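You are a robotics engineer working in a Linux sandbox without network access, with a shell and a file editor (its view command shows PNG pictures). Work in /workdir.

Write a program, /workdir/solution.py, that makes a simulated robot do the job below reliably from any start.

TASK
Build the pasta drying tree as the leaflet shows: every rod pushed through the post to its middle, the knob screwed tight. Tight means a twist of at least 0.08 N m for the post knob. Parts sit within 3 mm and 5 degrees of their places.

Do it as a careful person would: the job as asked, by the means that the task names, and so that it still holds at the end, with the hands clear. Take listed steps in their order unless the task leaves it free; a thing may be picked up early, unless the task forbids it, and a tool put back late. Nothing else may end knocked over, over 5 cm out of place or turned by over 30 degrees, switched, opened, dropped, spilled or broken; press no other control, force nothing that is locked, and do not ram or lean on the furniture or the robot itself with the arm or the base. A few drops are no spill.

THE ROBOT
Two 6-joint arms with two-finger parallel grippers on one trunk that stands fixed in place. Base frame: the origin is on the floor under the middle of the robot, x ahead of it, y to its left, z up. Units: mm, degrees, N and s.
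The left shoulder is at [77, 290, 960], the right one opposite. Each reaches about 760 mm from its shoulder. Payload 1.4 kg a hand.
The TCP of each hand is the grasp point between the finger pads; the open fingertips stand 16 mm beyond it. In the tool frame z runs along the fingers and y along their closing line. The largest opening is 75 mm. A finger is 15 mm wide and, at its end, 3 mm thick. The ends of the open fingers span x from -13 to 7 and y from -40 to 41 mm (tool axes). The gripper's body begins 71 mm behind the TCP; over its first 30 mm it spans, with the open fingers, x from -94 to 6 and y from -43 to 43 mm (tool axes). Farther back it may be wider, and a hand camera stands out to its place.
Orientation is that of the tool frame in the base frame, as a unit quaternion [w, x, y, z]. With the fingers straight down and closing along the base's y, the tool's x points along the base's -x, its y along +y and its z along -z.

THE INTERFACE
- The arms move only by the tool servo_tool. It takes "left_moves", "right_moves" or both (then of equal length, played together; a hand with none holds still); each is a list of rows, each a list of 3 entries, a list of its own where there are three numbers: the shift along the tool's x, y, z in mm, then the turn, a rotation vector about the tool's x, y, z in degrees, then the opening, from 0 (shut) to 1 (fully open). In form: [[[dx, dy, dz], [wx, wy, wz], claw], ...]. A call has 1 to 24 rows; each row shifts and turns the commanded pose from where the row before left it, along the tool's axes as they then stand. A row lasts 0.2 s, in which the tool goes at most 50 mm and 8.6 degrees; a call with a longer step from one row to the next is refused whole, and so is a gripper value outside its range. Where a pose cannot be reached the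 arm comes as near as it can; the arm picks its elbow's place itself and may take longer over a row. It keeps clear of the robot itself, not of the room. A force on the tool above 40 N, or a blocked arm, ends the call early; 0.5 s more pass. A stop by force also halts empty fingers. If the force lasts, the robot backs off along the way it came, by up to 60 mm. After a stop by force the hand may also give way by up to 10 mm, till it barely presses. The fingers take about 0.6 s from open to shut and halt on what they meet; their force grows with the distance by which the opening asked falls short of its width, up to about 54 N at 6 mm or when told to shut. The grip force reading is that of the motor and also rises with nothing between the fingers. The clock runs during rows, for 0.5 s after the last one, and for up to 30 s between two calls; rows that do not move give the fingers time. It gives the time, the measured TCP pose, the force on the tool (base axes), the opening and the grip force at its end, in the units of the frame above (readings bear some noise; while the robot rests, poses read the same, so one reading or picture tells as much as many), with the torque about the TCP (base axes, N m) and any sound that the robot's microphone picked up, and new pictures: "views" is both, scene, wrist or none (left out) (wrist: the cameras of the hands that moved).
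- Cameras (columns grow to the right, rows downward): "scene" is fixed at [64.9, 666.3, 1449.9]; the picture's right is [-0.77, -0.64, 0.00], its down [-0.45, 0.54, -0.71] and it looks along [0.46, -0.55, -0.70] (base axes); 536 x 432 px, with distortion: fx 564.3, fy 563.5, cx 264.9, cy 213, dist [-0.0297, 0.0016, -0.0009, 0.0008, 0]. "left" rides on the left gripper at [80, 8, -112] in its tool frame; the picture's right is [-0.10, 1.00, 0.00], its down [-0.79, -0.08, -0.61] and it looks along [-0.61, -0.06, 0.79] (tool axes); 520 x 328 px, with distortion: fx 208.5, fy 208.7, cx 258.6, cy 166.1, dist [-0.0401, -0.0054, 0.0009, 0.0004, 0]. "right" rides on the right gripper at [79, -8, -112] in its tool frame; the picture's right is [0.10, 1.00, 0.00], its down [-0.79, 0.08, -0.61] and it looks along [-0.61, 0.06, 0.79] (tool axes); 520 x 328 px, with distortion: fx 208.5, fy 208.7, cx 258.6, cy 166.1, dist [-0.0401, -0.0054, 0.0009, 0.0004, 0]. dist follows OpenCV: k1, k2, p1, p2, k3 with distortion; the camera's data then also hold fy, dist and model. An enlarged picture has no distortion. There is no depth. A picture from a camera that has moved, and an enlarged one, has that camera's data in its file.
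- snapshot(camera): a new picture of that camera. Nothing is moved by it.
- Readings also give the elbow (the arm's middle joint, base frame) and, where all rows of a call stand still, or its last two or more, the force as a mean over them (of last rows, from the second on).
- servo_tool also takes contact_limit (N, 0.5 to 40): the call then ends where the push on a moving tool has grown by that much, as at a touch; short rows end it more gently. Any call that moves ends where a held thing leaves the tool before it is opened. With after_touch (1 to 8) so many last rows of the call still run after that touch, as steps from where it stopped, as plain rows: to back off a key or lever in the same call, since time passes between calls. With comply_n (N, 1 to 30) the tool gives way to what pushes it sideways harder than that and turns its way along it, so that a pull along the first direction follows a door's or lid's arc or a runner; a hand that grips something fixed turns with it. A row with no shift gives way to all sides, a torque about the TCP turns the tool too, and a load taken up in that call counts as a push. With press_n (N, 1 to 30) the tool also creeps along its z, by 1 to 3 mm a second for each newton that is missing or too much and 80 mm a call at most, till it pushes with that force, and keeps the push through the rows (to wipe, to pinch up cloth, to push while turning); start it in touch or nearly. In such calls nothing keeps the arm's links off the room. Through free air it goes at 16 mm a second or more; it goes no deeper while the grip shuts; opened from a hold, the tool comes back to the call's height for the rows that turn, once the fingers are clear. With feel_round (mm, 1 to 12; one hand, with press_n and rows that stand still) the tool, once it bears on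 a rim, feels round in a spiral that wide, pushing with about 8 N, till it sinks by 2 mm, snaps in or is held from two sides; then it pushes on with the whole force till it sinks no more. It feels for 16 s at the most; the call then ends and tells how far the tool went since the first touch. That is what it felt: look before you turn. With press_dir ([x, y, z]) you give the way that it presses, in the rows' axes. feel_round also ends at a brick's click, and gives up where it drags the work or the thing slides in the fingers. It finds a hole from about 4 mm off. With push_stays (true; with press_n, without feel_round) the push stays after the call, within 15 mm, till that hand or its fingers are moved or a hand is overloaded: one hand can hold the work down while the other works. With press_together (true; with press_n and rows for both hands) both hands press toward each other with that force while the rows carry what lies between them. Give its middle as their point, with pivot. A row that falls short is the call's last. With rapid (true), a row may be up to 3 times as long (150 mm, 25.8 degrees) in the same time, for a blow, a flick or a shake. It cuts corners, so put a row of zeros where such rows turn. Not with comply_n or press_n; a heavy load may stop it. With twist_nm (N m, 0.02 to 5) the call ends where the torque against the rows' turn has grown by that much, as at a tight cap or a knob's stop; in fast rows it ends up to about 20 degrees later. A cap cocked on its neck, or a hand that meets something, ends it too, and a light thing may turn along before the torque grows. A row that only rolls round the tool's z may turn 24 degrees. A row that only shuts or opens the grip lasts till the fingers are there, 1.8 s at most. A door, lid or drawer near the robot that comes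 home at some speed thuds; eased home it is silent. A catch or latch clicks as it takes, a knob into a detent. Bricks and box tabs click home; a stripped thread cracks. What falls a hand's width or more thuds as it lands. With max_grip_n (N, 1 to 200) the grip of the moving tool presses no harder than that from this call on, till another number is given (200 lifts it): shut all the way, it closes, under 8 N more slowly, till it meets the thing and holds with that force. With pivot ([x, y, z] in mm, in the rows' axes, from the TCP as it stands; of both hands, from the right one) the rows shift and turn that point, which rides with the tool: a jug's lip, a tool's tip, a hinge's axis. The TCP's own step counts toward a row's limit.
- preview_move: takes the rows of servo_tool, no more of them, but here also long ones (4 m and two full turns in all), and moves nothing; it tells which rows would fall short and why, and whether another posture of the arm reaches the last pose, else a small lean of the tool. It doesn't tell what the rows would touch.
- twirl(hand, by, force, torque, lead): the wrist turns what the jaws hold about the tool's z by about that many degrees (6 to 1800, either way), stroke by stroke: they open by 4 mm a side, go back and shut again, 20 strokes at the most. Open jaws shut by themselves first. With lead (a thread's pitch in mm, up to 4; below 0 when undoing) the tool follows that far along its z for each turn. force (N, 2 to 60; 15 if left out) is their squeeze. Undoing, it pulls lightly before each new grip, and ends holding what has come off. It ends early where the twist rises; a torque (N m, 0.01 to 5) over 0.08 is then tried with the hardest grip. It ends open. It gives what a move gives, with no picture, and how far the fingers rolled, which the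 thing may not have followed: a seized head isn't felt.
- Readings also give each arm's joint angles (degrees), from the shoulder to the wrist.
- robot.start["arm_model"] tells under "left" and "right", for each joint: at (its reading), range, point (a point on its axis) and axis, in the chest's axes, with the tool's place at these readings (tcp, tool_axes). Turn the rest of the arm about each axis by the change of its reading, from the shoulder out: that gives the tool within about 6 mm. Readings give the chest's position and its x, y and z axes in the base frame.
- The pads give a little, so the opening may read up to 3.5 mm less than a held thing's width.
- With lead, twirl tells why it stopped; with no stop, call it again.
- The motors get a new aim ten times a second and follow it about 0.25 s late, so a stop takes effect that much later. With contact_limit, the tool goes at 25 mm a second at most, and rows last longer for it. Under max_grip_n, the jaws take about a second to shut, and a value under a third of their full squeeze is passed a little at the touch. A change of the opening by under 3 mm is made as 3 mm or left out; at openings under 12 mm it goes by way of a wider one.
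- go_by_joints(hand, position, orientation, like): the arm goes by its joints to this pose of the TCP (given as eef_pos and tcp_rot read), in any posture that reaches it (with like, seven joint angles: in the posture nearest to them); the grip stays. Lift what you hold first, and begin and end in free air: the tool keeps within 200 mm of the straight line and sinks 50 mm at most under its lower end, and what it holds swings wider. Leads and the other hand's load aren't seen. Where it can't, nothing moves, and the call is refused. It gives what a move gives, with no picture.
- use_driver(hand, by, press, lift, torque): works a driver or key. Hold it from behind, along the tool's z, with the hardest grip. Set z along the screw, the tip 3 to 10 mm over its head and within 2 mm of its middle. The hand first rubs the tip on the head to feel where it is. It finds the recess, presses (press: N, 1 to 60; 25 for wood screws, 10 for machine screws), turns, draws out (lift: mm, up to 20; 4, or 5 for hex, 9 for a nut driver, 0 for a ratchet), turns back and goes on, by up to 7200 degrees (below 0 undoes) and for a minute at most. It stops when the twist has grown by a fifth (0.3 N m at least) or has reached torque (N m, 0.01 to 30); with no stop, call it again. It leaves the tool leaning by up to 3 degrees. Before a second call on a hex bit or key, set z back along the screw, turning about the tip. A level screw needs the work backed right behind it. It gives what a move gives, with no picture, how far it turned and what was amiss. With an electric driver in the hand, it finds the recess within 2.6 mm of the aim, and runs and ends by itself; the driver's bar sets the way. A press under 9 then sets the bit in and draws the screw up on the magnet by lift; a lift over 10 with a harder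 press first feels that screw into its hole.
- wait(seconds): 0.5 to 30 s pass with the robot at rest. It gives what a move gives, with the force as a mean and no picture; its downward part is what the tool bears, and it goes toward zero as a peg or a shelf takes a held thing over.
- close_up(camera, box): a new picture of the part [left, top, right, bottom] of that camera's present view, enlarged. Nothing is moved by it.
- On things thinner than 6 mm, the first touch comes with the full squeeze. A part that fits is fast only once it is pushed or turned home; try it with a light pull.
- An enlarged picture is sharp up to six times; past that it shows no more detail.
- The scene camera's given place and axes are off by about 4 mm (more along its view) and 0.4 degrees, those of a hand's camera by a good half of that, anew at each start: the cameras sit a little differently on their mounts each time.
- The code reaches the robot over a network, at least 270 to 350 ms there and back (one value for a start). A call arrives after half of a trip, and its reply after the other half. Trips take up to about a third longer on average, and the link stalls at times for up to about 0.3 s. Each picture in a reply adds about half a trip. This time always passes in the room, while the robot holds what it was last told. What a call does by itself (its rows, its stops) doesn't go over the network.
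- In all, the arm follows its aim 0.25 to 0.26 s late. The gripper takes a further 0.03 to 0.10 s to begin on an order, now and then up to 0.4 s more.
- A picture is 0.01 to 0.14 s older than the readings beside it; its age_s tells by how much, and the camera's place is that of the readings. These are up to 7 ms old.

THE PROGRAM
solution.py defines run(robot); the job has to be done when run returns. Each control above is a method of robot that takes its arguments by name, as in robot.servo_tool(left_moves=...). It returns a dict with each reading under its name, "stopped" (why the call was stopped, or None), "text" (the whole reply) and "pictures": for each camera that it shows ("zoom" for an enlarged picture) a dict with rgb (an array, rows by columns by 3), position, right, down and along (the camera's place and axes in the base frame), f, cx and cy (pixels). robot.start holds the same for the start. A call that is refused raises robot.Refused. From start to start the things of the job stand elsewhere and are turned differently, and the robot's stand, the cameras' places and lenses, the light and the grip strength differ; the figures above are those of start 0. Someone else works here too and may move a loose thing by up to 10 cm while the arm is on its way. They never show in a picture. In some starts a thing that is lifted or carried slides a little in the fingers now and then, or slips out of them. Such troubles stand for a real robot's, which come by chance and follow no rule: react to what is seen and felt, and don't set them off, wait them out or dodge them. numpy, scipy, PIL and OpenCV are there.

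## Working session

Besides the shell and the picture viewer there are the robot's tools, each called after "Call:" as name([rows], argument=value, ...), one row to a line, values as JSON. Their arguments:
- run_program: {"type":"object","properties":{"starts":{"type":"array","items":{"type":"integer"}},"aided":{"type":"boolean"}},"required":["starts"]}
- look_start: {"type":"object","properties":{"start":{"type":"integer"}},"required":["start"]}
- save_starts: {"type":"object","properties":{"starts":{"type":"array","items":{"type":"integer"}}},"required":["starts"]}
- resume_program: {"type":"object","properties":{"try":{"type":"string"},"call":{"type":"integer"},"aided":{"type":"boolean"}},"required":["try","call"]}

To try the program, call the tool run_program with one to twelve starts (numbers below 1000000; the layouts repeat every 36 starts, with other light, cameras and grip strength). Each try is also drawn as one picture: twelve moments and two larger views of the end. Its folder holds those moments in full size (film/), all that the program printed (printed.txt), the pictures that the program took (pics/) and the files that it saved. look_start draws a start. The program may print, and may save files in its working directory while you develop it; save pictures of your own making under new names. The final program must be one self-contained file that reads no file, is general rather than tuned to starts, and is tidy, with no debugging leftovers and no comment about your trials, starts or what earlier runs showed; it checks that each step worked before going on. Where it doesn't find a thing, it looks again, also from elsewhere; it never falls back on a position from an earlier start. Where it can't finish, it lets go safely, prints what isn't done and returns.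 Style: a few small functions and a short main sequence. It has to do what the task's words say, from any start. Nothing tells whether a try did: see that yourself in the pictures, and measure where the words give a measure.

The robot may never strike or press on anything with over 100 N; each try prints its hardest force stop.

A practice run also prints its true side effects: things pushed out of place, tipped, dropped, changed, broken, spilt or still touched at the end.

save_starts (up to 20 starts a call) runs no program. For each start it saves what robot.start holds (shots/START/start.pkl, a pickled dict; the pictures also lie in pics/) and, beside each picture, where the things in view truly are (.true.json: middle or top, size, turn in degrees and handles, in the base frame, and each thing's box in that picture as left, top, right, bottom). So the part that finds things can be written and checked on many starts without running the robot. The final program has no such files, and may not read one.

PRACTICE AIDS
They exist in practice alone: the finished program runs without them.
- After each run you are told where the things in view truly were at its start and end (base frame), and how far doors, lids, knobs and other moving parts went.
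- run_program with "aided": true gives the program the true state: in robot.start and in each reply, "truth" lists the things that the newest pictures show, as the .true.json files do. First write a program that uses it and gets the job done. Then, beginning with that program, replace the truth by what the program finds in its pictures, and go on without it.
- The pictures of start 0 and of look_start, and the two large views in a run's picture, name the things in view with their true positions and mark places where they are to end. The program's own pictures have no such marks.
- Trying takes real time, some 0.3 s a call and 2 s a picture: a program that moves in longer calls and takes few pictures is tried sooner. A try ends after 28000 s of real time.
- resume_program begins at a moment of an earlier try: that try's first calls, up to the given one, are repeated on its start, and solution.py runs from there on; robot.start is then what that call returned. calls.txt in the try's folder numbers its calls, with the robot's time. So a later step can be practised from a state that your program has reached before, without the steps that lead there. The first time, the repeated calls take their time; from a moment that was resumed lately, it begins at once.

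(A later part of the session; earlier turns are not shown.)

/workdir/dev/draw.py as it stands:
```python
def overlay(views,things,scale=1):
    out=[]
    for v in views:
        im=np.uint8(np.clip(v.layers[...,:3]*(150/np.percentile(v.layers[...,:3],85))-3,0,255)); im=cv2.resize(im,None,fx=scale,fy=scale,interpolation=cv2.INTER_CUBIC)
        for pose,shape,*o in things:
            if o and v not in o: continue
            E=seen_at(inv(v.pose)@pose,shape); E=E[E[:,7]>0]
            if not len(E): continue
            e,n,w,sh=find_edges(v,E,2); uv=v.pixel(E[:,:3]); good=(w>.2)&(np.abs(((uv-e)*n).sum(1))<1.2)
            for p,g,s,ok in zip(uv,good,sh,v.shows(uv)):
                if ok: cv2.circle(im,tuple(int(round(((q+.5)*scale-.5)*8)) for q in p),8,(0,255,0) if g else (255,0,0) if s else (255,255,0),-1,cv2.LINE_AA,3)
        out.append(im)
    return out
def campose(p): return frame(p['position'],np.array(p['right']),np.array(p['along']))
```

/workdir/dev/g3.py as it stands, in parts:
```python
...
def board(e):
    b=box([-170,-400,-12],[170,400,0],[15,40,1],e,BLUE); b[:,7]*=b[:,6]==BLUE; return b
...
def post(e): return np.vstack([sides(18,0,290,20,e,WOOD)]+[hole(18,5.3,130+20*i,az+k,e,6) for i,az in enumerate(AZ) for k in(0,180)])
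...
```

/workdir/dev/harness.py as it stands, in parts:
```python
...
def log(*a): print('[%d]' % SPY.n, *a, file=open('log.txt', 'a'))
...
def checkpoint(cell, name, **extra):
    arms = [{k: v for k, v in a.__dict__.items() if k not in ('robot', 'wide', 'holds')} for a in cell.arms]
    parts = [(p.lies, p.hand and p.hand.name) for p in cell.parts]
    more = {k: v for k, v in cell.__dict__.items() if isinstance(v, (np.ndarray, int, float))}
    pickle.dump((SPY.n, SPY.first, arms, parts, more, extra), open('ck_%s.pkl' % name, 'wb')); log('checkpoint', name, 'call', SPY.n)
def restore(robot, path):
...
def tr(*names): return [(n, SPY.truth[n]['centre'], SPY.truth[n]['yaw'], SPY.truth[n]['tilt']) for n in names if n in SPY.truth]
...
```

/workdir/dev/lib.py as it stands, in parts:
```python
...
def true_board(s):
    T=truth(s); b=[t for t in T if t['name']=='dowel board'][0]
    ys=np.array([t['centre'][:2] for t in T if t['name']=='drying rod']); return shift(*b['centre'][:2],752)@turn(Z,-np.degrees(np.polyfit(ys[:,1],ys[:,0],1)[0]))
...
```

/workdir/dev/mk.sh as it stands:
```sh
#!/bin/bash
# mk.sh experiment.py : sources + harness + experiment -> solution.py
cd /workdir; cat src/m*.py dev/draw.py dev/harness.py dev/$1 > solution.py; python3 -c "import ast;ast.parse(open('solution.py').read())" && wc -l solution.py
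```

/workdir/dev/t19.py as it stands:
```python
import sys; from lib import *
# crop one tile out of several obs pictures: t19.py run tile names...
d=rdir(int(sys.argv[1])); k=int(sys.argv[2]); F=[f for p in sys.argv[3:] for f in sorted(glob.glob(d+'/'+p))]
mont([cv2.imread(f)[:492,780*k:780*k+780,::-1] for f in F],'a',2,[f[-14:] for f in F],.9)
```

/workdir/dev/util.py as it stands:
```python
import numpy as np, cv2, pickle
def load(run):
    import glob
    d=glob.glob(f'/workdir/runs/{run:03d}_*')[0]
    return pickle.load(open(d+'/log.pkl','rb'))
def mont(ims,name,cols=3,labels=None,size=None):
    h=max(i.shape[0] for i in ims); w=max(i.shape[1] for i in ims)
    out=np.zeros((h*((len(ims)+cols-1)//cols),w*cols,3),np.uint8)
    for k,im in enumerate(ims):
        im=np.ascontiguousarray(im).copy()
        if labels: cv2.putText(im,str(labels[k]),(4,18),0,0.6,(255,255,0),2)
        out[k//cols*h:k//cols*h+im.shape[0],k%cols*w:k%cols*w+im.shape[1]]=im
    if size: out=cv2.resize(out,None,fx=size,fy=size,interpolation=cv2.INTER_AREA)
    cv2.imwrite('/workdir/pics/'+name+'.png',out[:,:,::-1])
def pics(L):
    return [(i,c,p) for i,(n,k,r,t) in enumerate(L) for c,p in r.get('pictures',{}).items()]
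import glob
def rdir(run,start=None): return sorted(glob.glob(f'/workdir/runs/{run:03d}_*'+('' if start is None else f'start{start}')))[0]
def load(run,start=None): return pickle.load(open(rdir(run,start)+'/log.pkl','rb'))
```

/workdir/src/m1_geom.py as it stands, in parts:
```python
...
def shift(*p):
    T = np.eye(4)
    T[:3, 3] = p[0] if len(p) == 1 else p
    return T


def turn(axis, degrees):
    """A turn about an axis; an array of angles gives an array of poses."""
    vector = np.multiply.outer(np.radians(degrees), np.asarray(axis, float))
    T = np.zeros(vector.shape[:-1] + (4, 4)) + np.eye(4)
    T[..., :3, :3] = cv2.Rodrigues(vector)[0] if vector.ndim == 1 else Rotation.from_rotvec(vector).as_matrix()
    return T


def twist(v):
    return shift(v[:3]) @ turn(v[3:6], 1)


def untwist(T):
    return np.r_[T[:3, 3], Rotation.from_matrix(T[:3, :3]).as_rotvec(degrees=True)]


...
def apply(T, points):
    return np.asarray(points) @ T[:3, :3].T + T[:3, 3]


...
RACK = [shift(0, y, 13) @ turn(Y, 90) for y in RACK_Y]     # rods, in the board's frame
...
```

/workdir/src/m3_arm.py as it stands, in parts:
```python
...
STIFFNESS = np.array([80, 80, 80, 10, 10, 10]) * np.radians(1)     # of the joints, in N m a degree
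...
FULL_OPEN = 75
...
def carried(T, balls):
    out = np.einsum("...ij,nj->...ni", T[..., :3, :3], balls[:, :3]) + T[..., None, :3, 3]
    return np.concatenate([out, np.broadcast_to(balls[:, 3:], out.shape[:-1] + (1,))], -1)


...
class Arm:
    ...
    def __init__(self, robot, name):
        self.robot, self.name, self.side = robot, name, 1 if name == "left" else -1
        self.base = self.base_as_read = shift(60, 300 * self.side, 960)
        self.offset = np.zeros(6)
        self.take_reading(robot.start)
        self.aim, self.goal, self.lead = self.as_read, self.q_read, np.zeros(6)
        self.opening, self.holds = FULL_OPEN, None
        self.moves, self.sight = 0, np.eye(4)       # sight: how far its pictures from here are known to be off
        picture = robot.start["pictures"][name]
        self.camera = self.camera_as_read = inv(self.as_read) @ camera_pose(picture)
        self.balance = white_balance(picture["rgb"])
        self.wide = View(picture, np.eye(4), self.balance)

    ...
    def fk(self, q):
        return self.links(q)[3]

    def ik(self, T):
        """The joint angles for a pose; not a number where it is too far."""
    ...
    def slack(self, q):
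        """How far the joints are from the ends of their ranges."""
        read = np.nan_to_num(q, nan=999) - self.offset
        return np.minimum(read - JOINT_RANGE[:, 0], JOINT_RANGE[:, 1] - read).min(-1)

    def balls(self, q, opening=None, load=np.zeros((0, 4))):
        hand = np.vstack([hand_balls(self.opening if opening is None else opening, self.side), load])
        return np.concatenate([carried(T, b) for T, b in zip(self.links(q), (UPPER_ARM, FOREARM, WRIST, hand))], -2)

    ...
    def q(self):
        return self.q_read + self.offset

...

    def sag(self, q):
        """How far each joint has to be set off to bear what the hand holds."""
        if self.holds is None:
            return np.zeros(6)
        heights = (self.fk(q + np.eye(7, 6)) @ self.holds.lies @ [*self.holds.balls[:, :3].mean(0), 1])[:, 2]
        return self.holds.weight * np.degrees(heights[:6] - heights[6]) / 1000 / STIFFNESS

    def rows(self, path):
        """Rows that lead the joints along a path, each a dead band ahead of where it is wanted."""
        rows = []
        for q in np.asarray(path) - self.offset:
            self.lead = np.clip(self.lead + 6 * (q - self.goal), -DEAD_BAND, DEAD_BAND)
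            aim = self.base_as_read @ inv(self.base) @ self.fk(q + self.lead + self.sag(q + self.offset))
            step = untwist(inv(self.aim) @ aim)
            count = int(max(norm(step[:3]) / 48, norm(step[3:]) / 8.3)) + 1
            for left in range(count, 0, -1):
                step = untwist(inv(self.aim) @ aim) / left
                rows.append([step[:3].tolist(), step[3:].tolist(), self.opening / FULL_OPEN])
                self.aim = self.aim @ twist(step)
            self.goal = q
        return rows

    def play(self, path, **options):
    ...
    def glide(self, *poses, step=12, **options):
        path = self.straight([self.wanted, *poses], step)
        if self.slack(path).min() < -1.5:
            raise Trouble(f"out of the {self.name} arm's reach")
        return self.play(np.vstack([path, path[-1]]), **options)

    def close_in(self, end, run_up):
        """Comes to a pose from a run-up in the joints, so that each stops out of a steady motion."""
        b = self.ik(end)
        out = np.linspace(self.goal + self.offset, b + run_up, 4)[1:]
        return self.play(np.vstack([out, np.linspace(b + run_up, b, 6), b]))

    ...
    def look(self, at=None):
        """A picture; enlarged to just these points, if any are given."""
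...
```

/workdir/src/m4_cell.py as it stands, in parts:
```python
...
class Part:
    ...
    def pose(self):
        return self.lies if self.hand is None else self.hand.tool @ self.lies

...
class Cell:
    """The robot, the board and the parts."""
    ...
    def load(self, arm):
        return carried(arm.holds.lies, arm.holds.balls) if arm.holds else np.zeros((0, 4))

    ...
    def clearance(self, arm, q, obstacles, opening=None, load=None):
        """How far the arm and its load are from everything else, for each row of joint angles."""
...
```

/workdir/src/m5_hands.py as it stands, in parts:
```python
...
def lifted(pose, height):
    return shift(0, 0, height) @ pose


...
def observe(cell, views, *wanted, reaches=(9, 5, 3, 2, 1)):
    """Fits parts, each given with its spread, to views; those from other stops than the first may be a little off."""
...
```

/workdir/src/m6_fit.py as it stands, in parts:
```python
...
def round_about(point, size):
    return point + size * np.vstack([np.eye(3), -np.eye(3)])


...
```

Call:
resume_program(try="016_start0", call=91, aided=true)

```text
start 0: the program ran to its end; ended at 438 s after 173 calls; force stops 0; side effects: pasta post is still touched; picture: runs/019_start0/film.png
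truly, at the start (base frame, mm): lower foot middle [411.0, 28.0, 764.0], turned 4.0 degrees; cross foot middle [450.0, 241.0, 764.0], turned 10.0 degrees; drilled post middle [622.0, 46.0, 774.0], turned -138.0 degrees; drying rod middle [488.0, 398.0, 765.0], turned -1.0 degrees; drying rod middle [487.0, 358.0, 765.0], turned -1.0 degrees; drying rod middle [487.0, 318.0, 765.0], turned -1.0 degrees; drying rod middle [482.0, -152.0, 765.0], turned -1.0 degrees; drying rod middle [481.0, -192.0, 765.0], turned -1.0 degrees; drying rod middle [481.0, -232.0, 765.0], turned -1.0 degrees; drying rod middle [480.0, -272.0, 765.0], turned -1.0 degrees; drying rod middle [480.0, -312.0, 765.0], turned -1.0 degrees; post knob middle [397.0, -80.0, 771.0], turned 164.0 degrees; dowel board middle [484.0, 43.0, 757.0], turned -91.0 degrees
truly, at the end (base frame, mm): lower foot middle [446.0, 27.0, 764.0], turned -32.0 degrees; cross foot middle [445.0, 28.0, 764.0], turned -122.0 degrees; drilled post middle [442.0, 28.0, 948.0], turned -32.0 degrees; drying rod middle [488.0, 398.0, 765.0], turned -1.0 degrees; drying rod middle [487.0, 358.0, 765.0], turned -1.0 degrees; drying rod middle [487.0, 318.0, 765.0], turned -1.0 degrees; drying rod middle [482.0, -152.0, 765.0], turned -1.0 degrees; drying rod middle [481.0, -192.0, 765.0], turned -1.0 degrees; drying rod middle [481.0, -232.0, 765.0], turned -1.0 degrees; drying rod middle [480.0, -272.0, 765.0], turned -1.0 degrees; drying rod middle [480.0, -312.0, 765.0], turned -1.0 degrees; post knob middle [407.0, -95.0, 771.0], turned 149.0 degrees; dowel board middle [484.0, 43.0, 757.0], turned -91.0 degrees; drying tree leaflet middle [810.0, 208.0, 873.0], turned -86.0 degrees
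```

```bash
cd /workdir; grep -v observe runs/019_start0/log.txt | cut -c1-220
```

```text
[96]   by readings [ 1.99  1.06 -0.73 -0.35 -0.13 -0.25]
[97]   by readings [ 0.49 -0.31 -2.97 -0.25 -0.02  0.24]
[100]   by sight [-0.69 -1.63 -3.1  -0.23 -0.14 -0.03]
[101]   by readings [ 0.83  0.12 -1.57 -0.22  0.22 -0.01]
[104]   by sight [ 0.63 -0.02 -1.77 -0.24  0.08 -0.16]
[108] pushed [-9.38 -1.68  0.28  0.59 -2.03 -0.25] [-2.7  1.6  2.1]
[113]   by readings [-0.28  0.69 -2.76 -0.24  0.08 -0.01]
[116]   by sight [ 0.68  0.15 -2.93 -0.34 -0.32 -0.31]
[120] pushed [-0.84  0.44  1.09 -0.12 -2.47 -0.67] [-3.   2.   1.9]
[125]   by readings [ 0.09  0.24 -3.99 -0.03  0.17 -0.1 ]
[128]   by sight [ 0.11  0.25 -4.18 -0.05  0.18 -0.23]
[132] pushed [-2.74 -0.36  0.79  0.49 -2.   -0.86] [-1.5  1.9  1.6]
[137]   by readings [ 0.48 -0.16 -3.55  0.35 -0.23  0.01]
[140]   by sight [ 0.76 -0.59 -3.65  0.35 -0.24  0.16]
[144] pushed [-9.18 -1.95  0.17  0.99 -2.29  0.05] [-2.5  1.7  1.9]
[149]   by readings [ 0.13 -1.08 -2.65  0.14 -0.08 -0.09]
[150]   by readings [-0.95 -0.56 -4.04  0.14 -0.08 -0.09]
[151]   by readings [-0.19  0.07 -3.53 -0.07  0.21 -0.05]
[154]   by sight [-0.58  0.33 -3.44 -0.11  0.09 -0.73]
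[158] pushed [-8.42  0.58  0.56  0.07 -2.55 -0.91] [-2.   2.2  3.1]
[163]   by readings [-0.12 -0.34 -3.92  0.03 -0.04  0.01]
[166]   by sight [ 0.13 -0.65 -4.04  0.08 -0.    0.1 ]
[170] pushed [-10.91  -2.38   0.24   0.8   -2.31   0.04] [-1.7  0.8  1.3]
[175]   by readings [ 0.25 -0.1  -2.25  0.06  0.01  0.15]
[178]   by sight [-0.29 -0.29 -2.71  0.06 -0.21  0.18]
[182] pushed [-11.01  -2.22   0.11   0.67  -2.66   0.29] [-1.4  0.9  2.2]
[187]   by readings [-0.18 -0.7  -3.04  0.1  -0.24  0.08]
[190]   by sight [-0.65 -1.31 -3.07  0.15 -0.22  0.06]
[191]   by readings [-0.73  0.85 -2.55 -0.07  0.07  0.09]
[192]   by readings [ 0.19 -0.93 -3.71  0.11  0.26  0.02]
[195]   by sight [ 0.22 -0.93 -3.79  0.09  0.17  0.01]
[199] pushed [-9.29 -1.61  0.03  0.55 -2.55  0.  ] [-1.3  1.7  1.5]
[204]   by readings [-0.79 -1.63 -3.73 -0.12 -0.17  0.1 ]
[205]   by readings [ 0.06  0.27 -3.6  -0.13  0.02  0.03]
[208]   by sight [-0.47  0.   -3.92 -0.15 -0.04  0.14]
[212] pushed [-4.3   0.54  0.72  0.16 -2.74 -0.71] [-1.5  0.7  1.8]
[217]   by readings [-0.08 -0.75 -2.63  0.18 -0.04 -0.06]
[220]   by sight [-0.23 -1.36 -2.66  0.15 -0.15 -0.04]
[221]   by readings [-0.1   0.1  -3.9   0.13  0.14  0.15]
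[224]   by sight [ 0.08  0.45 -3.85  0.09  0.13  0.01]
[228] pushed [-0.86  0.69  0.98  0.03 -2.07 -0.98] [-2.9  2.5  2.9]
[233]   by readings [ 0.85  0.51 -3.23 -0.14 -0.09 -0.18]
[236]   by sight [ 0.66 -0.11 -3.42 -0.06 -0.06 -0.25]
[240] pushed [-1.4   0.33  0.71  0.06 -2.29 -0.73] [-3.   1.1  2.1]
[245]   by readings [-0.07  1.62 -3.55 -0.26 -0.02 -0.26]
[246]   by readings [ 0.7  -0.44 -2.39  0.19  0.1   0.05]
[249]   by sight [ 0.58 -1.81 -2.47  0.3   0.17  0.37]
[250]   by readings [-0.44 -1.12 -2.48  0.3  -0.    0.28]
[251]   by readings [ 0.98 -0.4  -2.02  0.03  0.04  0.05]
[252]   by readings [-0.98  0.68 -2.42  0.04 -0.14  0.12]
[253]   by readings [-0.49  0.25 -3.2   0.03  0.04  0.05]
[256]   by sight [-0.27  0.73 -3.23  0.01  0.08  0.13]
[260] pushed [-1.29  0.5   0.95  0.21 -2.34 -0.52] [-3.4  2.1  2.2]
[264] Traceback (most recent call last):
  File "solution.py", line 1128, in run
    try: f(robot)
         ~^^^^^^^
  File "solution.py", line 1142, in run
    engage(arm, post, nose, mouth, see, 15, 1)
    ~~~~~~^^^^^^^^^^^^^^^^^^^^^^^^^^^^^^^^^^^^
  File "solution.py", line 1064, in engage
    raise Trouble(f"the {part.name} does not go in")
<run_path>.Trouble: the post does not go in
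```

```bash
cd /workdir; python3 - <<'EOF'
p='src/m3_arm.py'; s=open(p).read()
a=s.index('    def sag'); b=s.index('    def rows')
s=s[:a]+'''    def sag(self, q):
        """How far each joint has to be set off to bear what the hand holds, and to press as it should."""
        loads = [self.press] if self.press else []
        if self.holds:
            loads.append((apply(self.holds.lies, self.holds.balls[:, :3].mean(0)), self.holds.weight * Z))
        tools = self.fk(q + np.eye(7, 6))
        work = sum((tools @ [*point, 1])[:, :3] @ force for point, force in loads) + np.zeros(7)
        return np.degrees(work[:6] - work[6]) / 1000 / STIFFNESS

'''+s[b:]
s=s.replace('''        self.opening, self.holds = FULL_OPEN, None
''','''        self.opening, self.holds = FULL_OPEN, None
        self.press = None                           # a point in the tool's frame and the force to exert there
''')
open(p,'w').write(s)
EOF
cat > dev/e12.py <<'EOF'
@guarded
def run(robot):
    cell, x = restore(robot, '016_start0/ck_post.pkl'); arm, eye = cell.left, cell.right; lower, cross, post = cell.lower, cell.cross, cell.post
    focus = lower.pose[:3, 3] + 22 * Z
    arm.glide(lifted(arm.tool, 15))
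    def mouth(): return cross.pose @ shift(0, 0, 12) @ turn(Z, 90 + x['spin']) @ turn(X, 180)
    nose = shift(0, 0, -22) @ turn(X, 180); part = post
    def see(s=1): observe(cell, [arm.look(), eye.look(round_about(focus, 45))], (cross, (2 * s, 2 * s, s, .3, .3, s)), (post, (s, s, s, .5 * s, .5 * s, s)))
    def error(): return untwist(inv(mouth()) @ part.pose @ nose)
    def tool_for(z): return mouth() @ shift(0, 0, z) @ inv(part.lies @ nose)
    observe(cell, [arm.look(), eye.look()], (cross, (4, 4, 2, .3, .3, 2)), (post, (3, 3, 3, 1, 1, 2))); see()
    run_up, lags = arm.run_up(tool_for(-14), tool_for(-2)), [untwist(inv(arm.tool) @ arm.wanted)]
    for trial in range(5):
        for _ in range(10):
            arm.close_in(tool_for(-1.5) @ twist(np.mean(lags[-3:], 0)), run_up)
            lags.append(untwist(inv(arm.tool) @ arm.wanted))
            if norm(error()[:2]) < .8:
                see(); log('  by sight', error())
                if norm(error()[:2]) < .8: break
        for F in (1, 2, 3, 5, 8):
            arm.press = (post.lies @ nose)[:3, 3], -F * Z
            arm.play([arm.goal + arm.offset] * 3); see(); log(F, error(), arm.force)
            if error()[2] > 4: break
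        arm.press = None
        if error()[2] > 4:
            for z in (10, 15, 20, 24):
                arm.glide(tool_for(z), step=2); see(); log('   to', z, error(), arm.force)
            if trial > 1: checkpoint(cell, 'post_in', **x); return
        arm.glide(tool_for(-8), step=3); see()
EOF
dev/mk.sh e12.py
```

```text
1163 solution.py
```

Call:
resume_program(try="016_start0", call=91)

```text
start 0: the program ran to its end; ended at 363 s after 123 calls; force stops 0; side effects: pasta post is still touched; picture: runs/020_start0/film.png
truly, at the start (base frame, mm): lower foot middle [411.0, 28.0, 764.0], turned 4.0 degrees; cross foot middle [450.0, 241.0, 764.0], turned 10.0 degrees; drilled post middle [622.0, 46.0, 774.0], turned -138.0 degrees; drying rod middle [488.0, 398.0, 765.0], turned -1.0 degrees; drying rod middle [487.0, 358.0, 765.0], turned -1.0 degrees; drying rod middle [487.0, 318.0, 765.0], turned -1.0 degrees; drying rod middle [482.0, -152.0, 765.0], turned -1.0 degrees; drying rod middle [481.0, -192.0, 765.0], turned -1.0 degrees; drying rod middle [481.0, -232.0, 765.0], turned -1.0 degrees; drying rod middle [480.0, -272.0, 765.0], turned -1.0 degrees; drying rod middle [480.0, -312.0, 765.0], turned -1.0 degrees; post knob middle [397.0, -80.0, 771.0], turned 164.0 degrees; dowel board middle [484.0, 43.0, 757.0], turned -91.0 degrees
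truly, at the end (base frame, mm): lower foot middle [416.0, 43.0, 764.0], turned -30.0 degrees; cross foot middle [416.0, 44.0, 764.0], turned -120.0 degrees; drilled post middle [415.0, 46.0, 942.0], turned -31.0 degrees; drying rod middle [488.0, 398.0, 765.0], turned -1.0 degrees; drying rod middle [487.0, 358.0, 765.0], turned -1.0 degrees; drying rod middle [487.0, 318.0, 765.0], turned -1.0 degrees; drying rod middle [481.0, -152.0, 765.0], turned -1.0 degrees; drying rod middle [481.0, -192.0, 765.0], turned -1.0 degrees; drying rod middle [481.0, -232.0, 765.0], turned -1.0 degrees; drying rod middle [480.0, -272.0, 765.0], turned -1.0 degrees; drying rod middle [480.0, -312.0, 765.0], turned -1.0 degrees; post knob middle [397.0, -80.0, 771.0], turned 164.0 degrees; dowel board middle [484.0, 43.0, 757.0], turned -91.0 degrees; drying tree leaflet middle [810.0, 208.0, 873.0], turned -86.0 degrees
```

```bash
cd /workdir; grep -v observe runs/020_start0/log.txt | cut -c1-220
```

```text
[102]   by sight [ 0.36  1.09 -1.29  0.04  0.17  0.16]
[105]   by sight [-0.17  0.98 -2.59  0.12 -0.17 -0.02]
[108]   by sight [-0.19  0.13 -1.13  0.06  0.02  0.17]
[111] 1 [ 1.3   0.46  1.29 -0.38  0.62  0.14] [-0.4 -0.6 -2. ]
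[114] 2 [ 1.13  0.08  1.3  -0.48  0.65  0.42] [ 1.1 -1.1 -1. ]
[117] 3 [ 1.02  0.28  1.37 -0.48  0.66  0.66] [ 1.1 -1.3  0. ]
[120] 5 [ 0.91  0.03  1.41 -0.57  0.69  0.48] [ 1.7 -1.   1.1]
[123] 8 [ 0.33  0.23  1.52 -0.63  0.8   0.7 ] [ 1.7 -1.4  5.3]
[130]   by sight [ 0.49  1.63 -2.11 -0.24  0.11  0.16]
[133]   by sight [ 0.66  0.06 -0.71 -0.09  0.06  0.04]
[136] 1 [ 1.34 -0.16  0.66 -0.08  0.37  0.39] [ 0.1 -0.5 -1.5]
[139] 2 [ 0.42 -0.46  1.27 -0.07  0.12  0.37] [ 0.2 -0.1  0. ]
[142] 3 [ 0.37 -0.45  1.24 -0.16  0.14  0.38] [ 1.4 -1.5  1.2]
[145] 5 [ 0.16 -0.36  1.25 -0.16  0.27  0.31] [ 0.6 -1.1  2.4]
[148] 8 [ 0.03 -0.1   1.41 -0.13  0.36  0.47] [ 1.7 -0.8  5.5]
[154]   by sight [ 0.6   0.14 -0.77  0.18  0.16  0.43]
[157] 1 [ 0.91  1.19  0.54 -0.2   0.46  0.71] [ 0.1 -1.2 -0.4]
[160] 2 [ 0.91  1.14  0.61 -0.11  0.52  0.65] [ 1.3 -1.4 -1.7]
[163] 3 [ 0.49  1.04  0.88 -0.05  0.57  0.92] [ 1.  -1.3  0.4]
[166] 5 [ 0.18  0.98  1.03 -0.09  0.56  1.09] [ 1.8 -1.4  2.1]
[169] 8 [ 0.06  0.8   1.17 -0.17  0.6   1.07] [ 0.7 -1.   3.8]
[175]   by sight [ 0.24 -0.33 -1.08  0.25 -0.06 -0.43]
[178] 1 [1.3  0.82 0.24 0.08 0.3  0.07] [ 0.4 -1.5 -1.2]
[181] 2 [1.24 0.92 0.26 0.12 0.3  0.22] [ 0.8 -1.8 -1. ]
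[184] 3 [1.02 1.01 0.41 0.03 0.31 0.32] [ 0.3 -1.1  2. ]
[187] 5 [0.94 1.06 0.57 0.12 0.27 0.35] [ 0.9 -1.6  3. ]
[190] 8 [0.62 0.81 0.95 0.2  0.33 0.45] [ 1.9 -0.7  4. ]
[196]   by sight [-0.09  0.24 -3.32 -0.02  0.27  0.02]
[199] 1 [ 2.06  1.1  -0.04 -0.11  0.66  0.2 ] [-0.3 -0.8  0.6]
[202] 2 [ 1.12  1.39  0.47 -0.16  0.5   0.36] [ 1.1 -1.3 -0.7]
[205] 3 [ 0.53  1.18  0.84 -0.18  0.4   0.44] [ 0.8 -0.7  1. ]
[208] 5 [ 0.39  0.95  0.87 -0.21  0.41  0.34] [ 0.6 -1.5  0.9]
[211] 8 [ 0.04  0.88  1.25 -0.12  0.4   0.46] [ 3.5 -1.9  3.2]
```

```bash
cd /workdir/dev; python3 t19.py 20 1 'o0123*' 'o0148*' 'o0178*' 'o0211*'
```

```text
(no output)
```

View /workdir/pics/a.png

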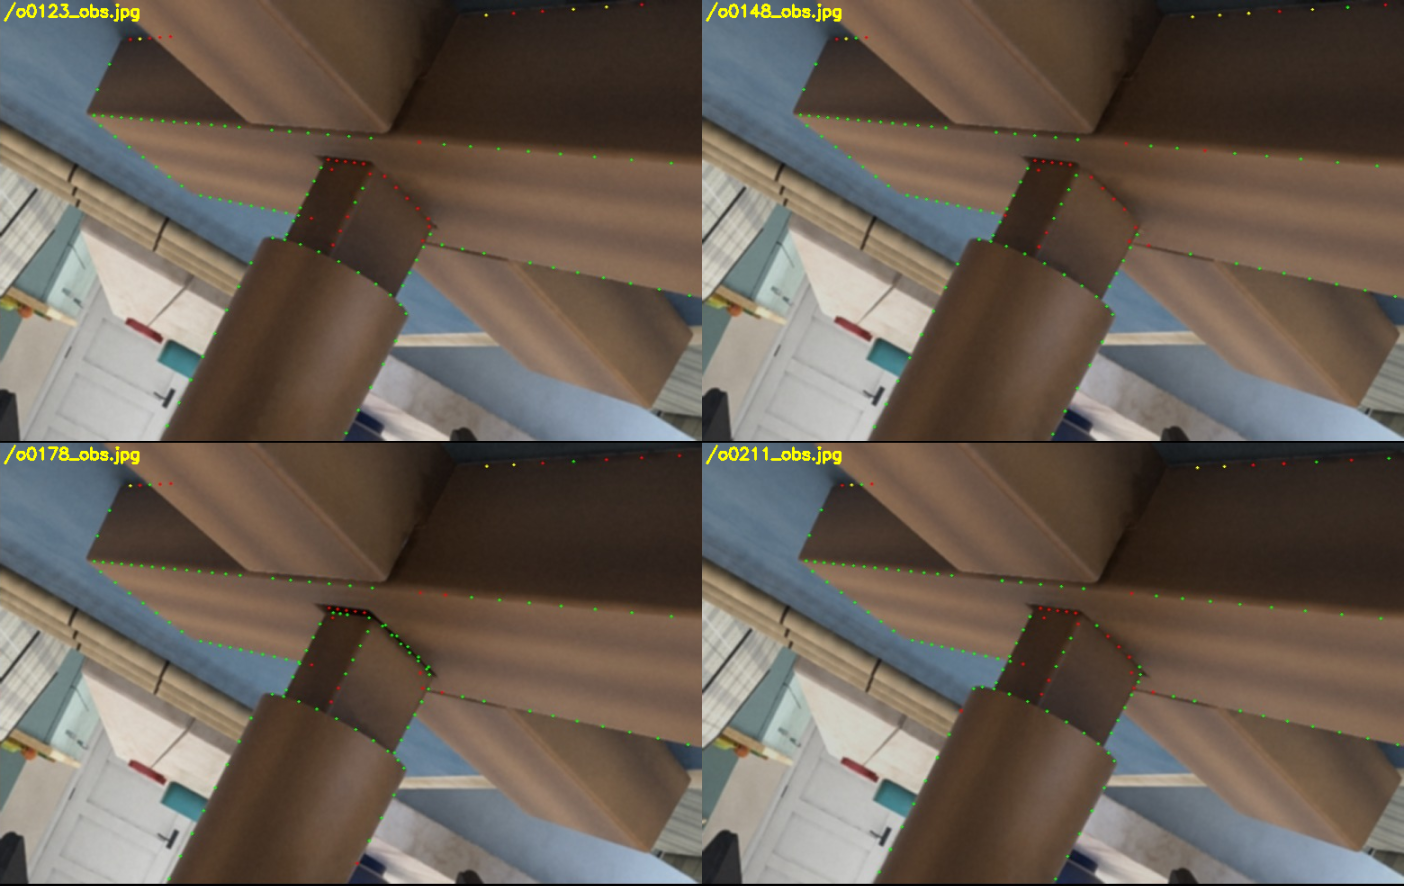

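```bash
cd /workdir; python3 - <<'EOF'
s=open('dev/e12.py').read()
a=s.index("        for F in (1, 2")
s=s[:a]+'''        g = arm.wanted
        def extra(r): return [l for l in r['text'].split('\\n') if not l.startswith(('left', 'right', 'chest', 't:'))]
        for F in (2, 4, 6, 8, 10, 12, 14, 17, 20, 24, 28):
            arm.press = (post.lies @ nose)[:3, 3], -F * Z
            r = arm.play([arm.goal + arm.offset] * 3); see(); log(F, error(), arm.force, extra(r))
            if F == 4:
                checkpoint(cell, 'mouth', **x)
                for a in (2, -2, 0):
                    c = mouth(); arm.glide(c @ turn(Z, a) @ inv(c) @ g, step=3); see(); log('  yaw', a, error())
            if error()[2] > 4: break
        return
'''
open('dev/e12.py','w').write(s)
EOF
dev/mk.sh e12.py
```

```text
1164 solution.py
```

Call:
resume_program(try="016_start0", call=91)

```text
start 0: the program ran to its end; ended at 256 s after 24 calls; force stops 0; side effects: pasta post is still touched; picture: runs/021_start0/film.png
truly, at the start (base frame, mm): lower foot middle [411.0, 28.0, 764.0], turned 4.0 degrees; cross foot middle [450.0, 241.0, 764.0], turned 10.0 degrees; drilled post middle [622.0, 46.0, 774.0], turned -138.0 degrees; drying rod middle [488.0, 398.0, 765.0], turned -1.0 degrees; drying rod middle [487.0, 358.0, 765.0], turned -1.0 degrees; drying rod middle [487.0, 318.0, 765.0], turned -1.0 degrees; drying rod middle [482.0, -152.0, 765.0], turned -1.0 degrees; drying rod middle [481.0, -192.0, 765.0], turned -1.0 degrees; drying rod middle [481.0, -232.0, 765.0], turned -1.0 degrees; drying rod middle [480.0, -272.0, 765.0], turned -1.0 degrees; drying rod middle [480.0, -312.0, 765.0], turned -1.0 degrees; post knob middle [397.0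, -80.0, 771.0], turned 164.0 degrees; dowel board middle [484.0, 43.0, 757.0], turned -91.0 degrees
truly, at the end (base frame, mm): lower foot middle [410.0, 48.0, 764.0], turned -31.0 degrees; cross foot middle [409.0, 49.0, 764.0], turned -121.0 degrees; drilled post middle [414.0, 43.0, 924.0], turned -32.0 degrees; drying rod middle [488.0, 398.0, 765.0], turned -1.0 degrees; drying rod middle [487.0, 358.0, 765.0], turned -1.0 degrees; drying rod middle [487.0, 318.0, 765.0], turned -1.0 degrees; drying rod middle [482.0, -152.0, 765.0], turned -1.0 degrees; drying rod middle [481.0, -192.0, 765.0], turned -1.0 degrees; drying rod middle [481.0, -232.0, 765.0], turned -1.0 degrees; drying rod middle [480.0, -272.0, 765.0], turned -1.0 degrees; drying rod middle [480.0, -312.0, 765.0], turned -1.0 degrees; post knob middle [397.0, -80.0, 771.0], turned 164.0 degrees; dowel board middle [484.0, 43.0, 757.0], turned -91.0 degrees; drying tree leaflet middle [810.0, 208.0, 873.0], turned -86.0 degrees
```

```bash
cd /workdir; grep -v observe runs/021_start0/log.txt | cut -c1-220
```

```text
[100]   by sight [ 0.58  0.22 -0.16 -0.17  0.23 -0.01]
[103] 2 [ 1.37  0.59  1.22 -0.26  0.57  0.46] [ 0.4 -1.6  0.4] []
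[106] 4 [ 0.84  0.27  1.44 -0.22  0.61  0.72] [ 1.2 -0.7  1.4] []
[106] checkpoint mouth call 106
[109]   yaw 2 [ 0.22  0.92  1.72 -0.26  0.51  2.2 ]
[112]   yaw -2 [ 0.54  1.46 13.46 -1.04  3.37 -0.65]
[115]   yaw 0 [ 0.07  1.08 14.1  -0.84  3.26 -0.43]
```

```bash
cd /workdir; cat > dev/e13.py <<'EOF'
def extra(r): return [l for l in r['text'].split('\n') if not l.startswith(('left', 'right', 'chest', 't:'))]
@guarded
def run(robot):
    cell, x = restore(robot, '021_start0/ck_mouth.pkl'); arm, eye = cell.left, cell.right; lower, cross, post = cell.lower, cell.cross, cell.post
    focus = lower.pose[:3, 3] + 22 * Z
    def mouth(): return cross.pose @ shift(0, 0, 12) @ turn(Z, 90 + x['spin']) @ turn(X, 180)
    nose = shift(0, 0, -22) @ turn(X, 180); part = post
    def see(s=2): observe(cell, [arm.look(), eye.look(), eye.look(round_about(focus, 45))], (cross, (2 * s, 2 * s, s, .3 * s, .3 * s, s)), (post, (s, s, s, .5 * s, .5 * s, s)))
    def error(): return untwist(inv(mouth()) @ part.pose @ nose)
    def tool_for(z, yaw=0): return mouth() @ shift(0, 0, z) @ turn(Z, yaw) @ inv(part.lies @ nose)
    for P in (4, 10, 18):
        for k in range(8):
            z = min(error()[2] + 4, 22)
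            arm.press = (post.lies @ nose)[:3, 3], -2.5 * Z
            r = arm.glide(*[tool_for(z, a) for a in (0, 2.5, -2.5, 0)], step=4); see(); log(k, error(), arm.force, extra(r))
            if error()[2] > 21: break
        arm.press = (post.lies @ nose)[:3, 3], -P * Z
        r = arm.glide(tool_for(22), step=4); r = arm.play([arm.goal + arm.offset] * 4); see(); log('pressed', P, error(), arm.force, extra(r), tr('drilled post', 'cross foot', 'lower foot'))
        arm.press = None
        r = arm.glide(tool_for(22), step=4)
        checkpoint(cell, 'post_in%d' % P, **x)
        g = arm.wanted
        r = arm.glide(lifted(g, 14), step=2); see(4); log('pulled', error(), arm.force, extra(r), tr('drilled post', 'cross foot', 'lower foot'))
        r = arm.glide(lifted(g, 4), step=2); see(4)
EOF
dev/mk.sh e13.py
```

```text
1158 solution.py
```

Call:
resume_program(try="021_start0", call=106, aided=true)

```text
start 0: the program ran to its end; ended at 315 s after 58 calls; force stops 0; side effects: pasta post is still touched; picture: runs/022_start0/film.png
truly, at the start (base frame, mm): lower foot middle [411.0, 28.0, 764.0], turned 4.0 degrees; cross foot middle [450.0, 241.0, 764.0], turned 10.0 degrees; drilled post middle [622.0, 46.0, 774.0], turned -138.0 degrees; drying rod middle [488.0, 398.0, 765.0], turned -1.0 degrees; drying rod middle [487.0, 358.0, 765.0], turned -1.0 degrees; drying rod middle [487.0, 318.0, 765.0], turned -1.0 degrees; drying rod middle [482.0, -152.0, 765.0], turned -1.0 degrees; drying rod middle [481.0, -192.0, 765.0], turned -1.0 degrees; drying rod middle [481.0, -232.0, 765.0], turned -1.0 degrees; drying rod middle [480.0, -272.0, 765.0], turned -1.0 degrees; drying rod middle [480.0, -312.0, 765.0], turned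 -1.0 degrees; post knob middle [397.0, -80.0, 771.0], turned 164.0 degrees; dowel board middle [484.0, 43.0, 757.0], turned -91.0 degrees
truly, at the end (base frame, mm): lower foot middle [415.0, 46.0, 764.0], turned -36.0 degrees; cross foot middle [415.0, 46.0, 764.0], turned -125.0 degrees; drilled post middle [415.0, 51.0, 924.0], turned -35.0 degrees; drying rod middle [488.0, 398.0, 765.0], turned -1.0 degrees; drying rod middle [487.0, 358.0, 765.0], turned -1.0 degrees; drying rod middle [487.0, 318.0, 765.0], turned -1.0 degrees; drying rod middle [482.0, -152.0, 765.0], turned -1.0 degrees; drying rod middle [481.0, -192.0, 765.0], turned -1.0 degrees; drying rod middle [481.0, -232.0, 765.0], turned -1.0 degrees; drying rod middle [480.0, -272.0, 765.0], turned -1.0 degrees; drying rod middle [480.0, -312.0, 765.0], turned -1.0 degrees; post knob middle [397.0, -80.0, 771.0], turned 164.0 degrees; dowel board middle [484.0, 43.0, 757.0], turned -91.0 degrees; drying tree leaflet middle [810.0, 208.0, 873.0], turned -86.0 degrees
```

```bash
cd /workdir; grep -v observe runs/022_start0/log.txt | cut -c1-290
```

```text
[110] 0 [ 1.17  0.84 18.69 -0.74  1.82 -0.59] [ 1.8 -1.5 -3. ] []
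[114] 1 [-0.42 -0.32 22.03 -0.03  0.59 -1.34] [ 0.9 -1.9  0.7] []
[119] pressed 4 [-0.65 -0.12 21.99 -0.06  0.28 -0.19] [-1.7 -0.7  5. ] [] [('drilled post', [413.0, 47.0, 916.0], -33.0, 1), ('cross foot', [414.0, 46.0, 764.0], -121.0, 0), ('lower foot', [414.0, 46.0, 764.0], -31.0, 0)]
[120] checkpoint post_in4 call 120
[124] pulled [-0.05 -0.36  9.69  0.23  0.15 -0.32] [ 0.1 -1.1 -4.1] [] [('drilled post', [414.0, 48.0, 928.0], -33.0, 1), ('cross foot', [414.0, 46.0, 764.0], -122.0, 0), ('lower foot', [414.0, 46.0, 764.0], -32.0, 0)]
[132] 0 [ 0.06 -0.29 22.   -0.13  0.28 -1.5 ] [-0.7 -0.2  1.9] []
[137] pressed 10 [ 1.88  1.11 25.99 -0.54  0.48  0.81] [-1.  -1.6  9.8] [] [('drilled post', [414.0, 47.0, 916.0], -35.0, 0), ('cross foot', [415.0, 46.0, 764.0], -124.0, 0), ('lower foot', [415.0, 46.0, 764.0], -34.0, 0)]
[138] checkpoint post_in10 call 138
[142] pulled [ 0.52  0.    8.6   0.65 -0.17 -0.61] [ 0.4 -0.2 -3.6] [] [('drilled post', [416.0, 48.0, 930.0], -34.0, 1), ('cross foot', [416.0, 46.0, 764.0], -124.0, 0), ('lower foot', [416.0, 46.0, 764.0], -34.0, 0)]
[150] 0 [ 0.35  0.05 22.05 -0.28  0.22 -1.42] [ 1.3 -1.1  0.3] []
[155] pressed 18 [ 3.57  2.2  27.56 -1.17  1.45  0.64] [-1.3 -1.4 17.7] [] [('drilled post', [415.0, 47.0, 916.0], -36.0, 0), ('cross foot', [415.0, 47.0, 764.0], -126.0, 0), ('lower foot', [415.0, 46.0, 764.0], -35.0, 0)]
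[156] checkpoint post_in18 call 156
[160] pulled [ 0.3   0.44 11.99  1.09  1.08 -1.92] [-0.1 -1.  -3.8] [] [('drilled post', [414.0, 50.0, 926.0], -36.0, 1), ('cross foot', [410.0, 49.0, 764.0], -126.0, 0), ('lower foot', [410.0, 49.0, 764.0], -36.0, 0)]
```

```bash
cd /workdir/dev; cat > t21.py <<'EOF'
from lib import *
class Rb: start=pickle.load(open('/workdir/shots/0/start.pkl','rb'))
c=Cell(Rb); arm=c.right
def grasp(g,lean,flip): return shift(0,0,-g)@turn(Y,90-lean)@turn(Z,flip)@shift(0,0,-7)
# picks
opts=list(itertools.product((0,180),(70,),(-30,-15,0,15,30),(0,180)))
for s in (16,19,7,12,2,0,3,15):
    c.board=true_board(s); line_=[]
    for end,g,lean,flip in opts:
        sl=[]
        for k in (0,4,5,7):
            a=c.right if k<5 else c.left
            T=c.board@RACK[k]@turn(X,end)@grasp(g,lean,flip); sl.append(min(a.slack(a.ik(T)),a.slack(a.ik(lifted(T,50)))))
        if min(sl)>3: line_.append('e%d l%d f%d:%d'%(end,lean,flip,min(sl)))
    print(s,c.board[:2,3].round(),line_)
# insertions, right arm
c.board=shift(420,0,752)
for tx,ty in ((350,0),(420,0),(460,0),(420,-80),(420,80)):
  c.board=shift(tx+20,ty,752); P=shift(tx,ty,776); obst=carried(P,c.post.balls)
  print('tree',tx,ty)
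  for lean,flip in ((0,0),(15,0),(30,0),(0,180),(-15,180),(-30,180)):
    row=[]
    for h in (130,270):
      txt=''
      for az in range(-30,211,15):
        M=P@shift(0,0,h)@turn(Z,az)@turn(Y,90); best=(-99,0)
        for roll in range(-90,91,15):
            G=grasp(70,lean,flip); q=np.array([arm.ik(M@shift(0,0,d)@turn(Z,roll)@G) for d in (-185,-90,0)]); sl=arm.slack(q).min()
            if sl<3 or sl<best[0]: continue
            room=min(c.clearance(arm,q,obst,12,np.zeros((0,4))).min(),c.clearance(arm,q[:1],obst,12,carried(inv(G),c.rods[0].balls))[0]+8)
            best=max(best,(min(sl,2*room),roll))
        txt+='%3d'%best[0] if best[0]>0 else '  .'
      row.append(txt)
    print('  l%3d f%3d'%(lean,flip),' |'.join(row))
print(' '*11,''.join('%3d'%(a//15) for a in range(-30,211,15)))
EOF
time python3 t21.py
```

```text
16 [326. -81.] ['e0 l-30 f0:19', 'e0 l-15 f0:33', 'e0 l0 f0:29', 'e0 l15 f0:15', 'e180 l-30 f180:31', 'e180 l-15 f180:48', 'e180 l0 f180:34', 'e180 l15 f180:13']
19 [328. -30.] ['e0 l-30 f0:20', 'e0 l-15 f0:34', 'e0 l0 f0:30', 'e0 l15 f0:15', 'e180 l-30 f180:32', 'e180 l-15 f180:49', 'e180 l0 f180:36', 'e180 l15 f180:15']
7 [ 373. -114.] ['e0 l-30 f0:11', 'e0 l-15 f0:28', 'e0 l0 f0:42', 'e0 l15 f0:26', 'e0 l30 f0:11', 'e180 l-30 f180:44', 'e180 l-15 f180:49', 'e180 l0 f180:26']
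12 [380. -12.] ['e0 l-30 f0:13', 'e0 l-15 f0:29', 'e0 l0 f0:45', 'e0 l15 f0:29', 'e0 l30 f0:14', 'e180 l-30 f180:47', 'e180 l-15 f180:52', 'e180 l0 f180:29', 'e180 l15 f180:4']
2 [434.  11.] ['e0 l-15 f0:20', 'e0 l0 f0:40', 'e0 l15 f0:41', 'e0 l30 f0:24', 'e180 l-30 f180:61', 'e180 l-15 f180:44', 'e180 l0 f180:14']
0 [484.  43.] ['e0 l-15 f0:10', 'e0 l0 f0:32', 'e0 l15 f0:53', 'e0 l30 f0:36', 'e180 l-30 f180:61', 'e180 l-15 f180:32']
3 [521.  73.] ['e0 l0 f0:24', 'e0 l15 f0:47', 'e0 l30 f0:47', 'e180 l-30 f180:47']
15 [529.  14.] ['e0 l0 f0:25', 'e0 l15 f0:50', 'e0 l30 f0:48', 'e180 l-30 f180:51']
tree 350 0
  l  0 f  0   .  .  .  .  .  9  . 10 10 11 15 14  0  .  .  .  . |  .  .  .  .  .  .  .  7 28 26 19 18 22  4  .  .  .
  l 15 f  0   .  .  .  .  . 10  5  . 14 18 10  5  .  .  .  .  . |  .  .  .  .  .  .  7 23 32 20 14 18 13  .  .  .  .
  l 30 f  0   .  .  .  .  .  . 21 16  2  7  .  .  .  .  .  .  . |  .  .  .  .  .  .  8 23  2  6 15  5  .  .  .  .  .
  l  0 f180   .  .  .  .  .  .  .  .  . 11 25 41  0  .  .  .  . |  .  .  .  .  .  .  .  .  . 18 25 39 39  .  .  .  .
  l-15 f180   .  .  .  .  .  .  .  .  .  . 19 35  0  .  .  .  . |  .  .  .  .  .  .  .  .  . 10 22 34 43 20  .  .  .
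  l-30 f180   .  .  .  .  .  .  .  .  .  . 11 28  0  .  .  .  . |  .  .  .  .  .  .  .  .  .  7 17 28 42 20  .  1  .
tree 420 0
  l  0 f  0   .  .  .  . 10  . 26 15 15 24 19 13  0  .  .  .  . |  .  .  .  .  .  .  7 26 33 25 26 26 26  4  .  .  .
  l 15 f  0   .  .  .  . 10 18 22 18 25 19 14  5  .  .  .  .  . |  .  .  .  .  4  . 19 45 33 22 26 24 12  .  .  .  .
  l 30 f  0   .  .  .  .  . 35 20 25  2  7  4  .  .  .  .  .  . |  .  .  .  .  . 13 23 42  2  7 18  6  .  .  .  .  .
  l  0 f180   .  .  .  .  .  .  .  .  . 17 30 43  0  .  .  .  . |  .  .  .  .  .  .  .  . 11 21 30 39 29  .  .  .  .
  l-15 f180   .  .  .  .  .  .  .  .  . 15 24 40  0  .  .  .  . |  .  .  .  .  .  .  .  .  7 19 26 38 43 20  .  .  .
  l-30 f180   .  .  .  .  .  .  .  .  .  8 19 32  0  .  .  .  . |  .  .  .  .  .  .  .  .  . 20 26 34 41 20  .  .  .
tree 460 0
  l  0 f  0   .  .  . 26  5  8 26 21 23 23 19 13  0  .  .  .  . |  .  .  . 11  .  . 13 33 33 26 26 26 25  4  .  .  .
  l 15 f  0   .  .  .  . 38 18 25 24 32 19 15  5  .  .  .  .  . |  .  .  .  .  6  8 32 46 32 22 26 24 12  .  .  .  .
  l 30 f  0   .  .  .  . 17 40 23 32  2  7  5  .  .  .  .  .  . |  .  .  .  . 17 24 37 44  2  7 19  6  .  .  .  .  .
  l  0 f180   .  .  .  .  .  .  .  . 10 20 32 41  0  .  .  .  . |  .  .  .  .  .  .  .  4 14 26 31 39 26  .  .  .  .
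  l-15 f180   9  .  .  .  .  .  .  .  5 19 26 40  0  .  .  .  . |  9  .  .  .  .  .  .  . 14 26 26 36 37  7  .  .  .
  l-30 f180  11  .  .  .  .  .  .  .  . 12 23 33  0  .  .  .  . | 24  3  .  .  .  .  .  .  5 26 26 36 42 20  .  .  .
tree 420 -80
  l  0 f  0   .  .  .  .  9  . 12 10 11 15 14  7  .  .  .  .  . |  .  .  .  .  .  . 27 32 27 20 19 23 21  4  .  .  .
  l 15 f  0   .  .  .  .  4  6 11 14 19 11  6  .  .  .  .  .  . |  .  .  .  .  .  5 34 37 20 15 19 13  3  .  .  .  .
  l 30 f  0   .  .  .  .  . 22 16 26  2  .  .  .  .  .  .  .  . |  .  .  .  .  .  9 28 26  2  .  6  .  .  .  .  .  .
  l  0 f180   .  .  .  .  .  .  .  . 11 25 40 51  0  .  .  .  . |  .  .  .  .  .  .  .  4 17 25 39 39 22  .  .  .  .
  l-15 f180   .  .  .  .  .  .  .  .  . 19 34 45  0  .  .  .  . |  .  .  .  .  .  .  .  . 10 22 33 43 40 20  .  .  .
  l-30 f180   .  .  .  .  .  .  .  .  . 12 27 29  0  .  .  .  . |  .  .  .  .  .  .  .  .  7 16 27 42 47 20  .  .  .
tree 420 80
  l  0 f  0   .  .  .  . 21  . 12 28 25 28 23 17  0  .  .  .  . |  .  .  .  .  .  .  .  0  3 15 26 26 25  4  .  .  .
  l 15 f  0   .  .  .  . 12 26 17  8  8 25 20 13  .  .  .  .  . |  .  .  .  .  .  .  .  .  . 28 20 26 22  .  .  .  .
  l 30 f  0   .  .  .  .  . 13 22 10  2 15 15  .  .  .  .  .  . |  .  .  .  .  .  3  .  5  2 15  5 16  .  .  .  .  .
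  l  0 f180   .  .  .  .  .  .  .  .  5 17 22 35  0  .  .  .  . |  .  .  .  .  .  .  .  .  .  4 19 29 36  .  .  .  .
  l-15 f180   .  .  .  .  .  .  .  .  . 11 21 32  0  .  .  .  . |  .  .  .  .  .  .  .  .  .  . 21 31 38 20  .  .  .
  l-30 f180   .  .  .  .  .  .  .  .  .  . 17 26  0  .  .  .  . |  0  .  .  .  .  .  .  .  . 13 26 26 36 20  .  .  .
             -2 -1  0  1  2  3  4  5  6  7  8  9 10 11 12 13 14
real	0m6.480s
user	0m6.527s
sys	0m0.070s
```

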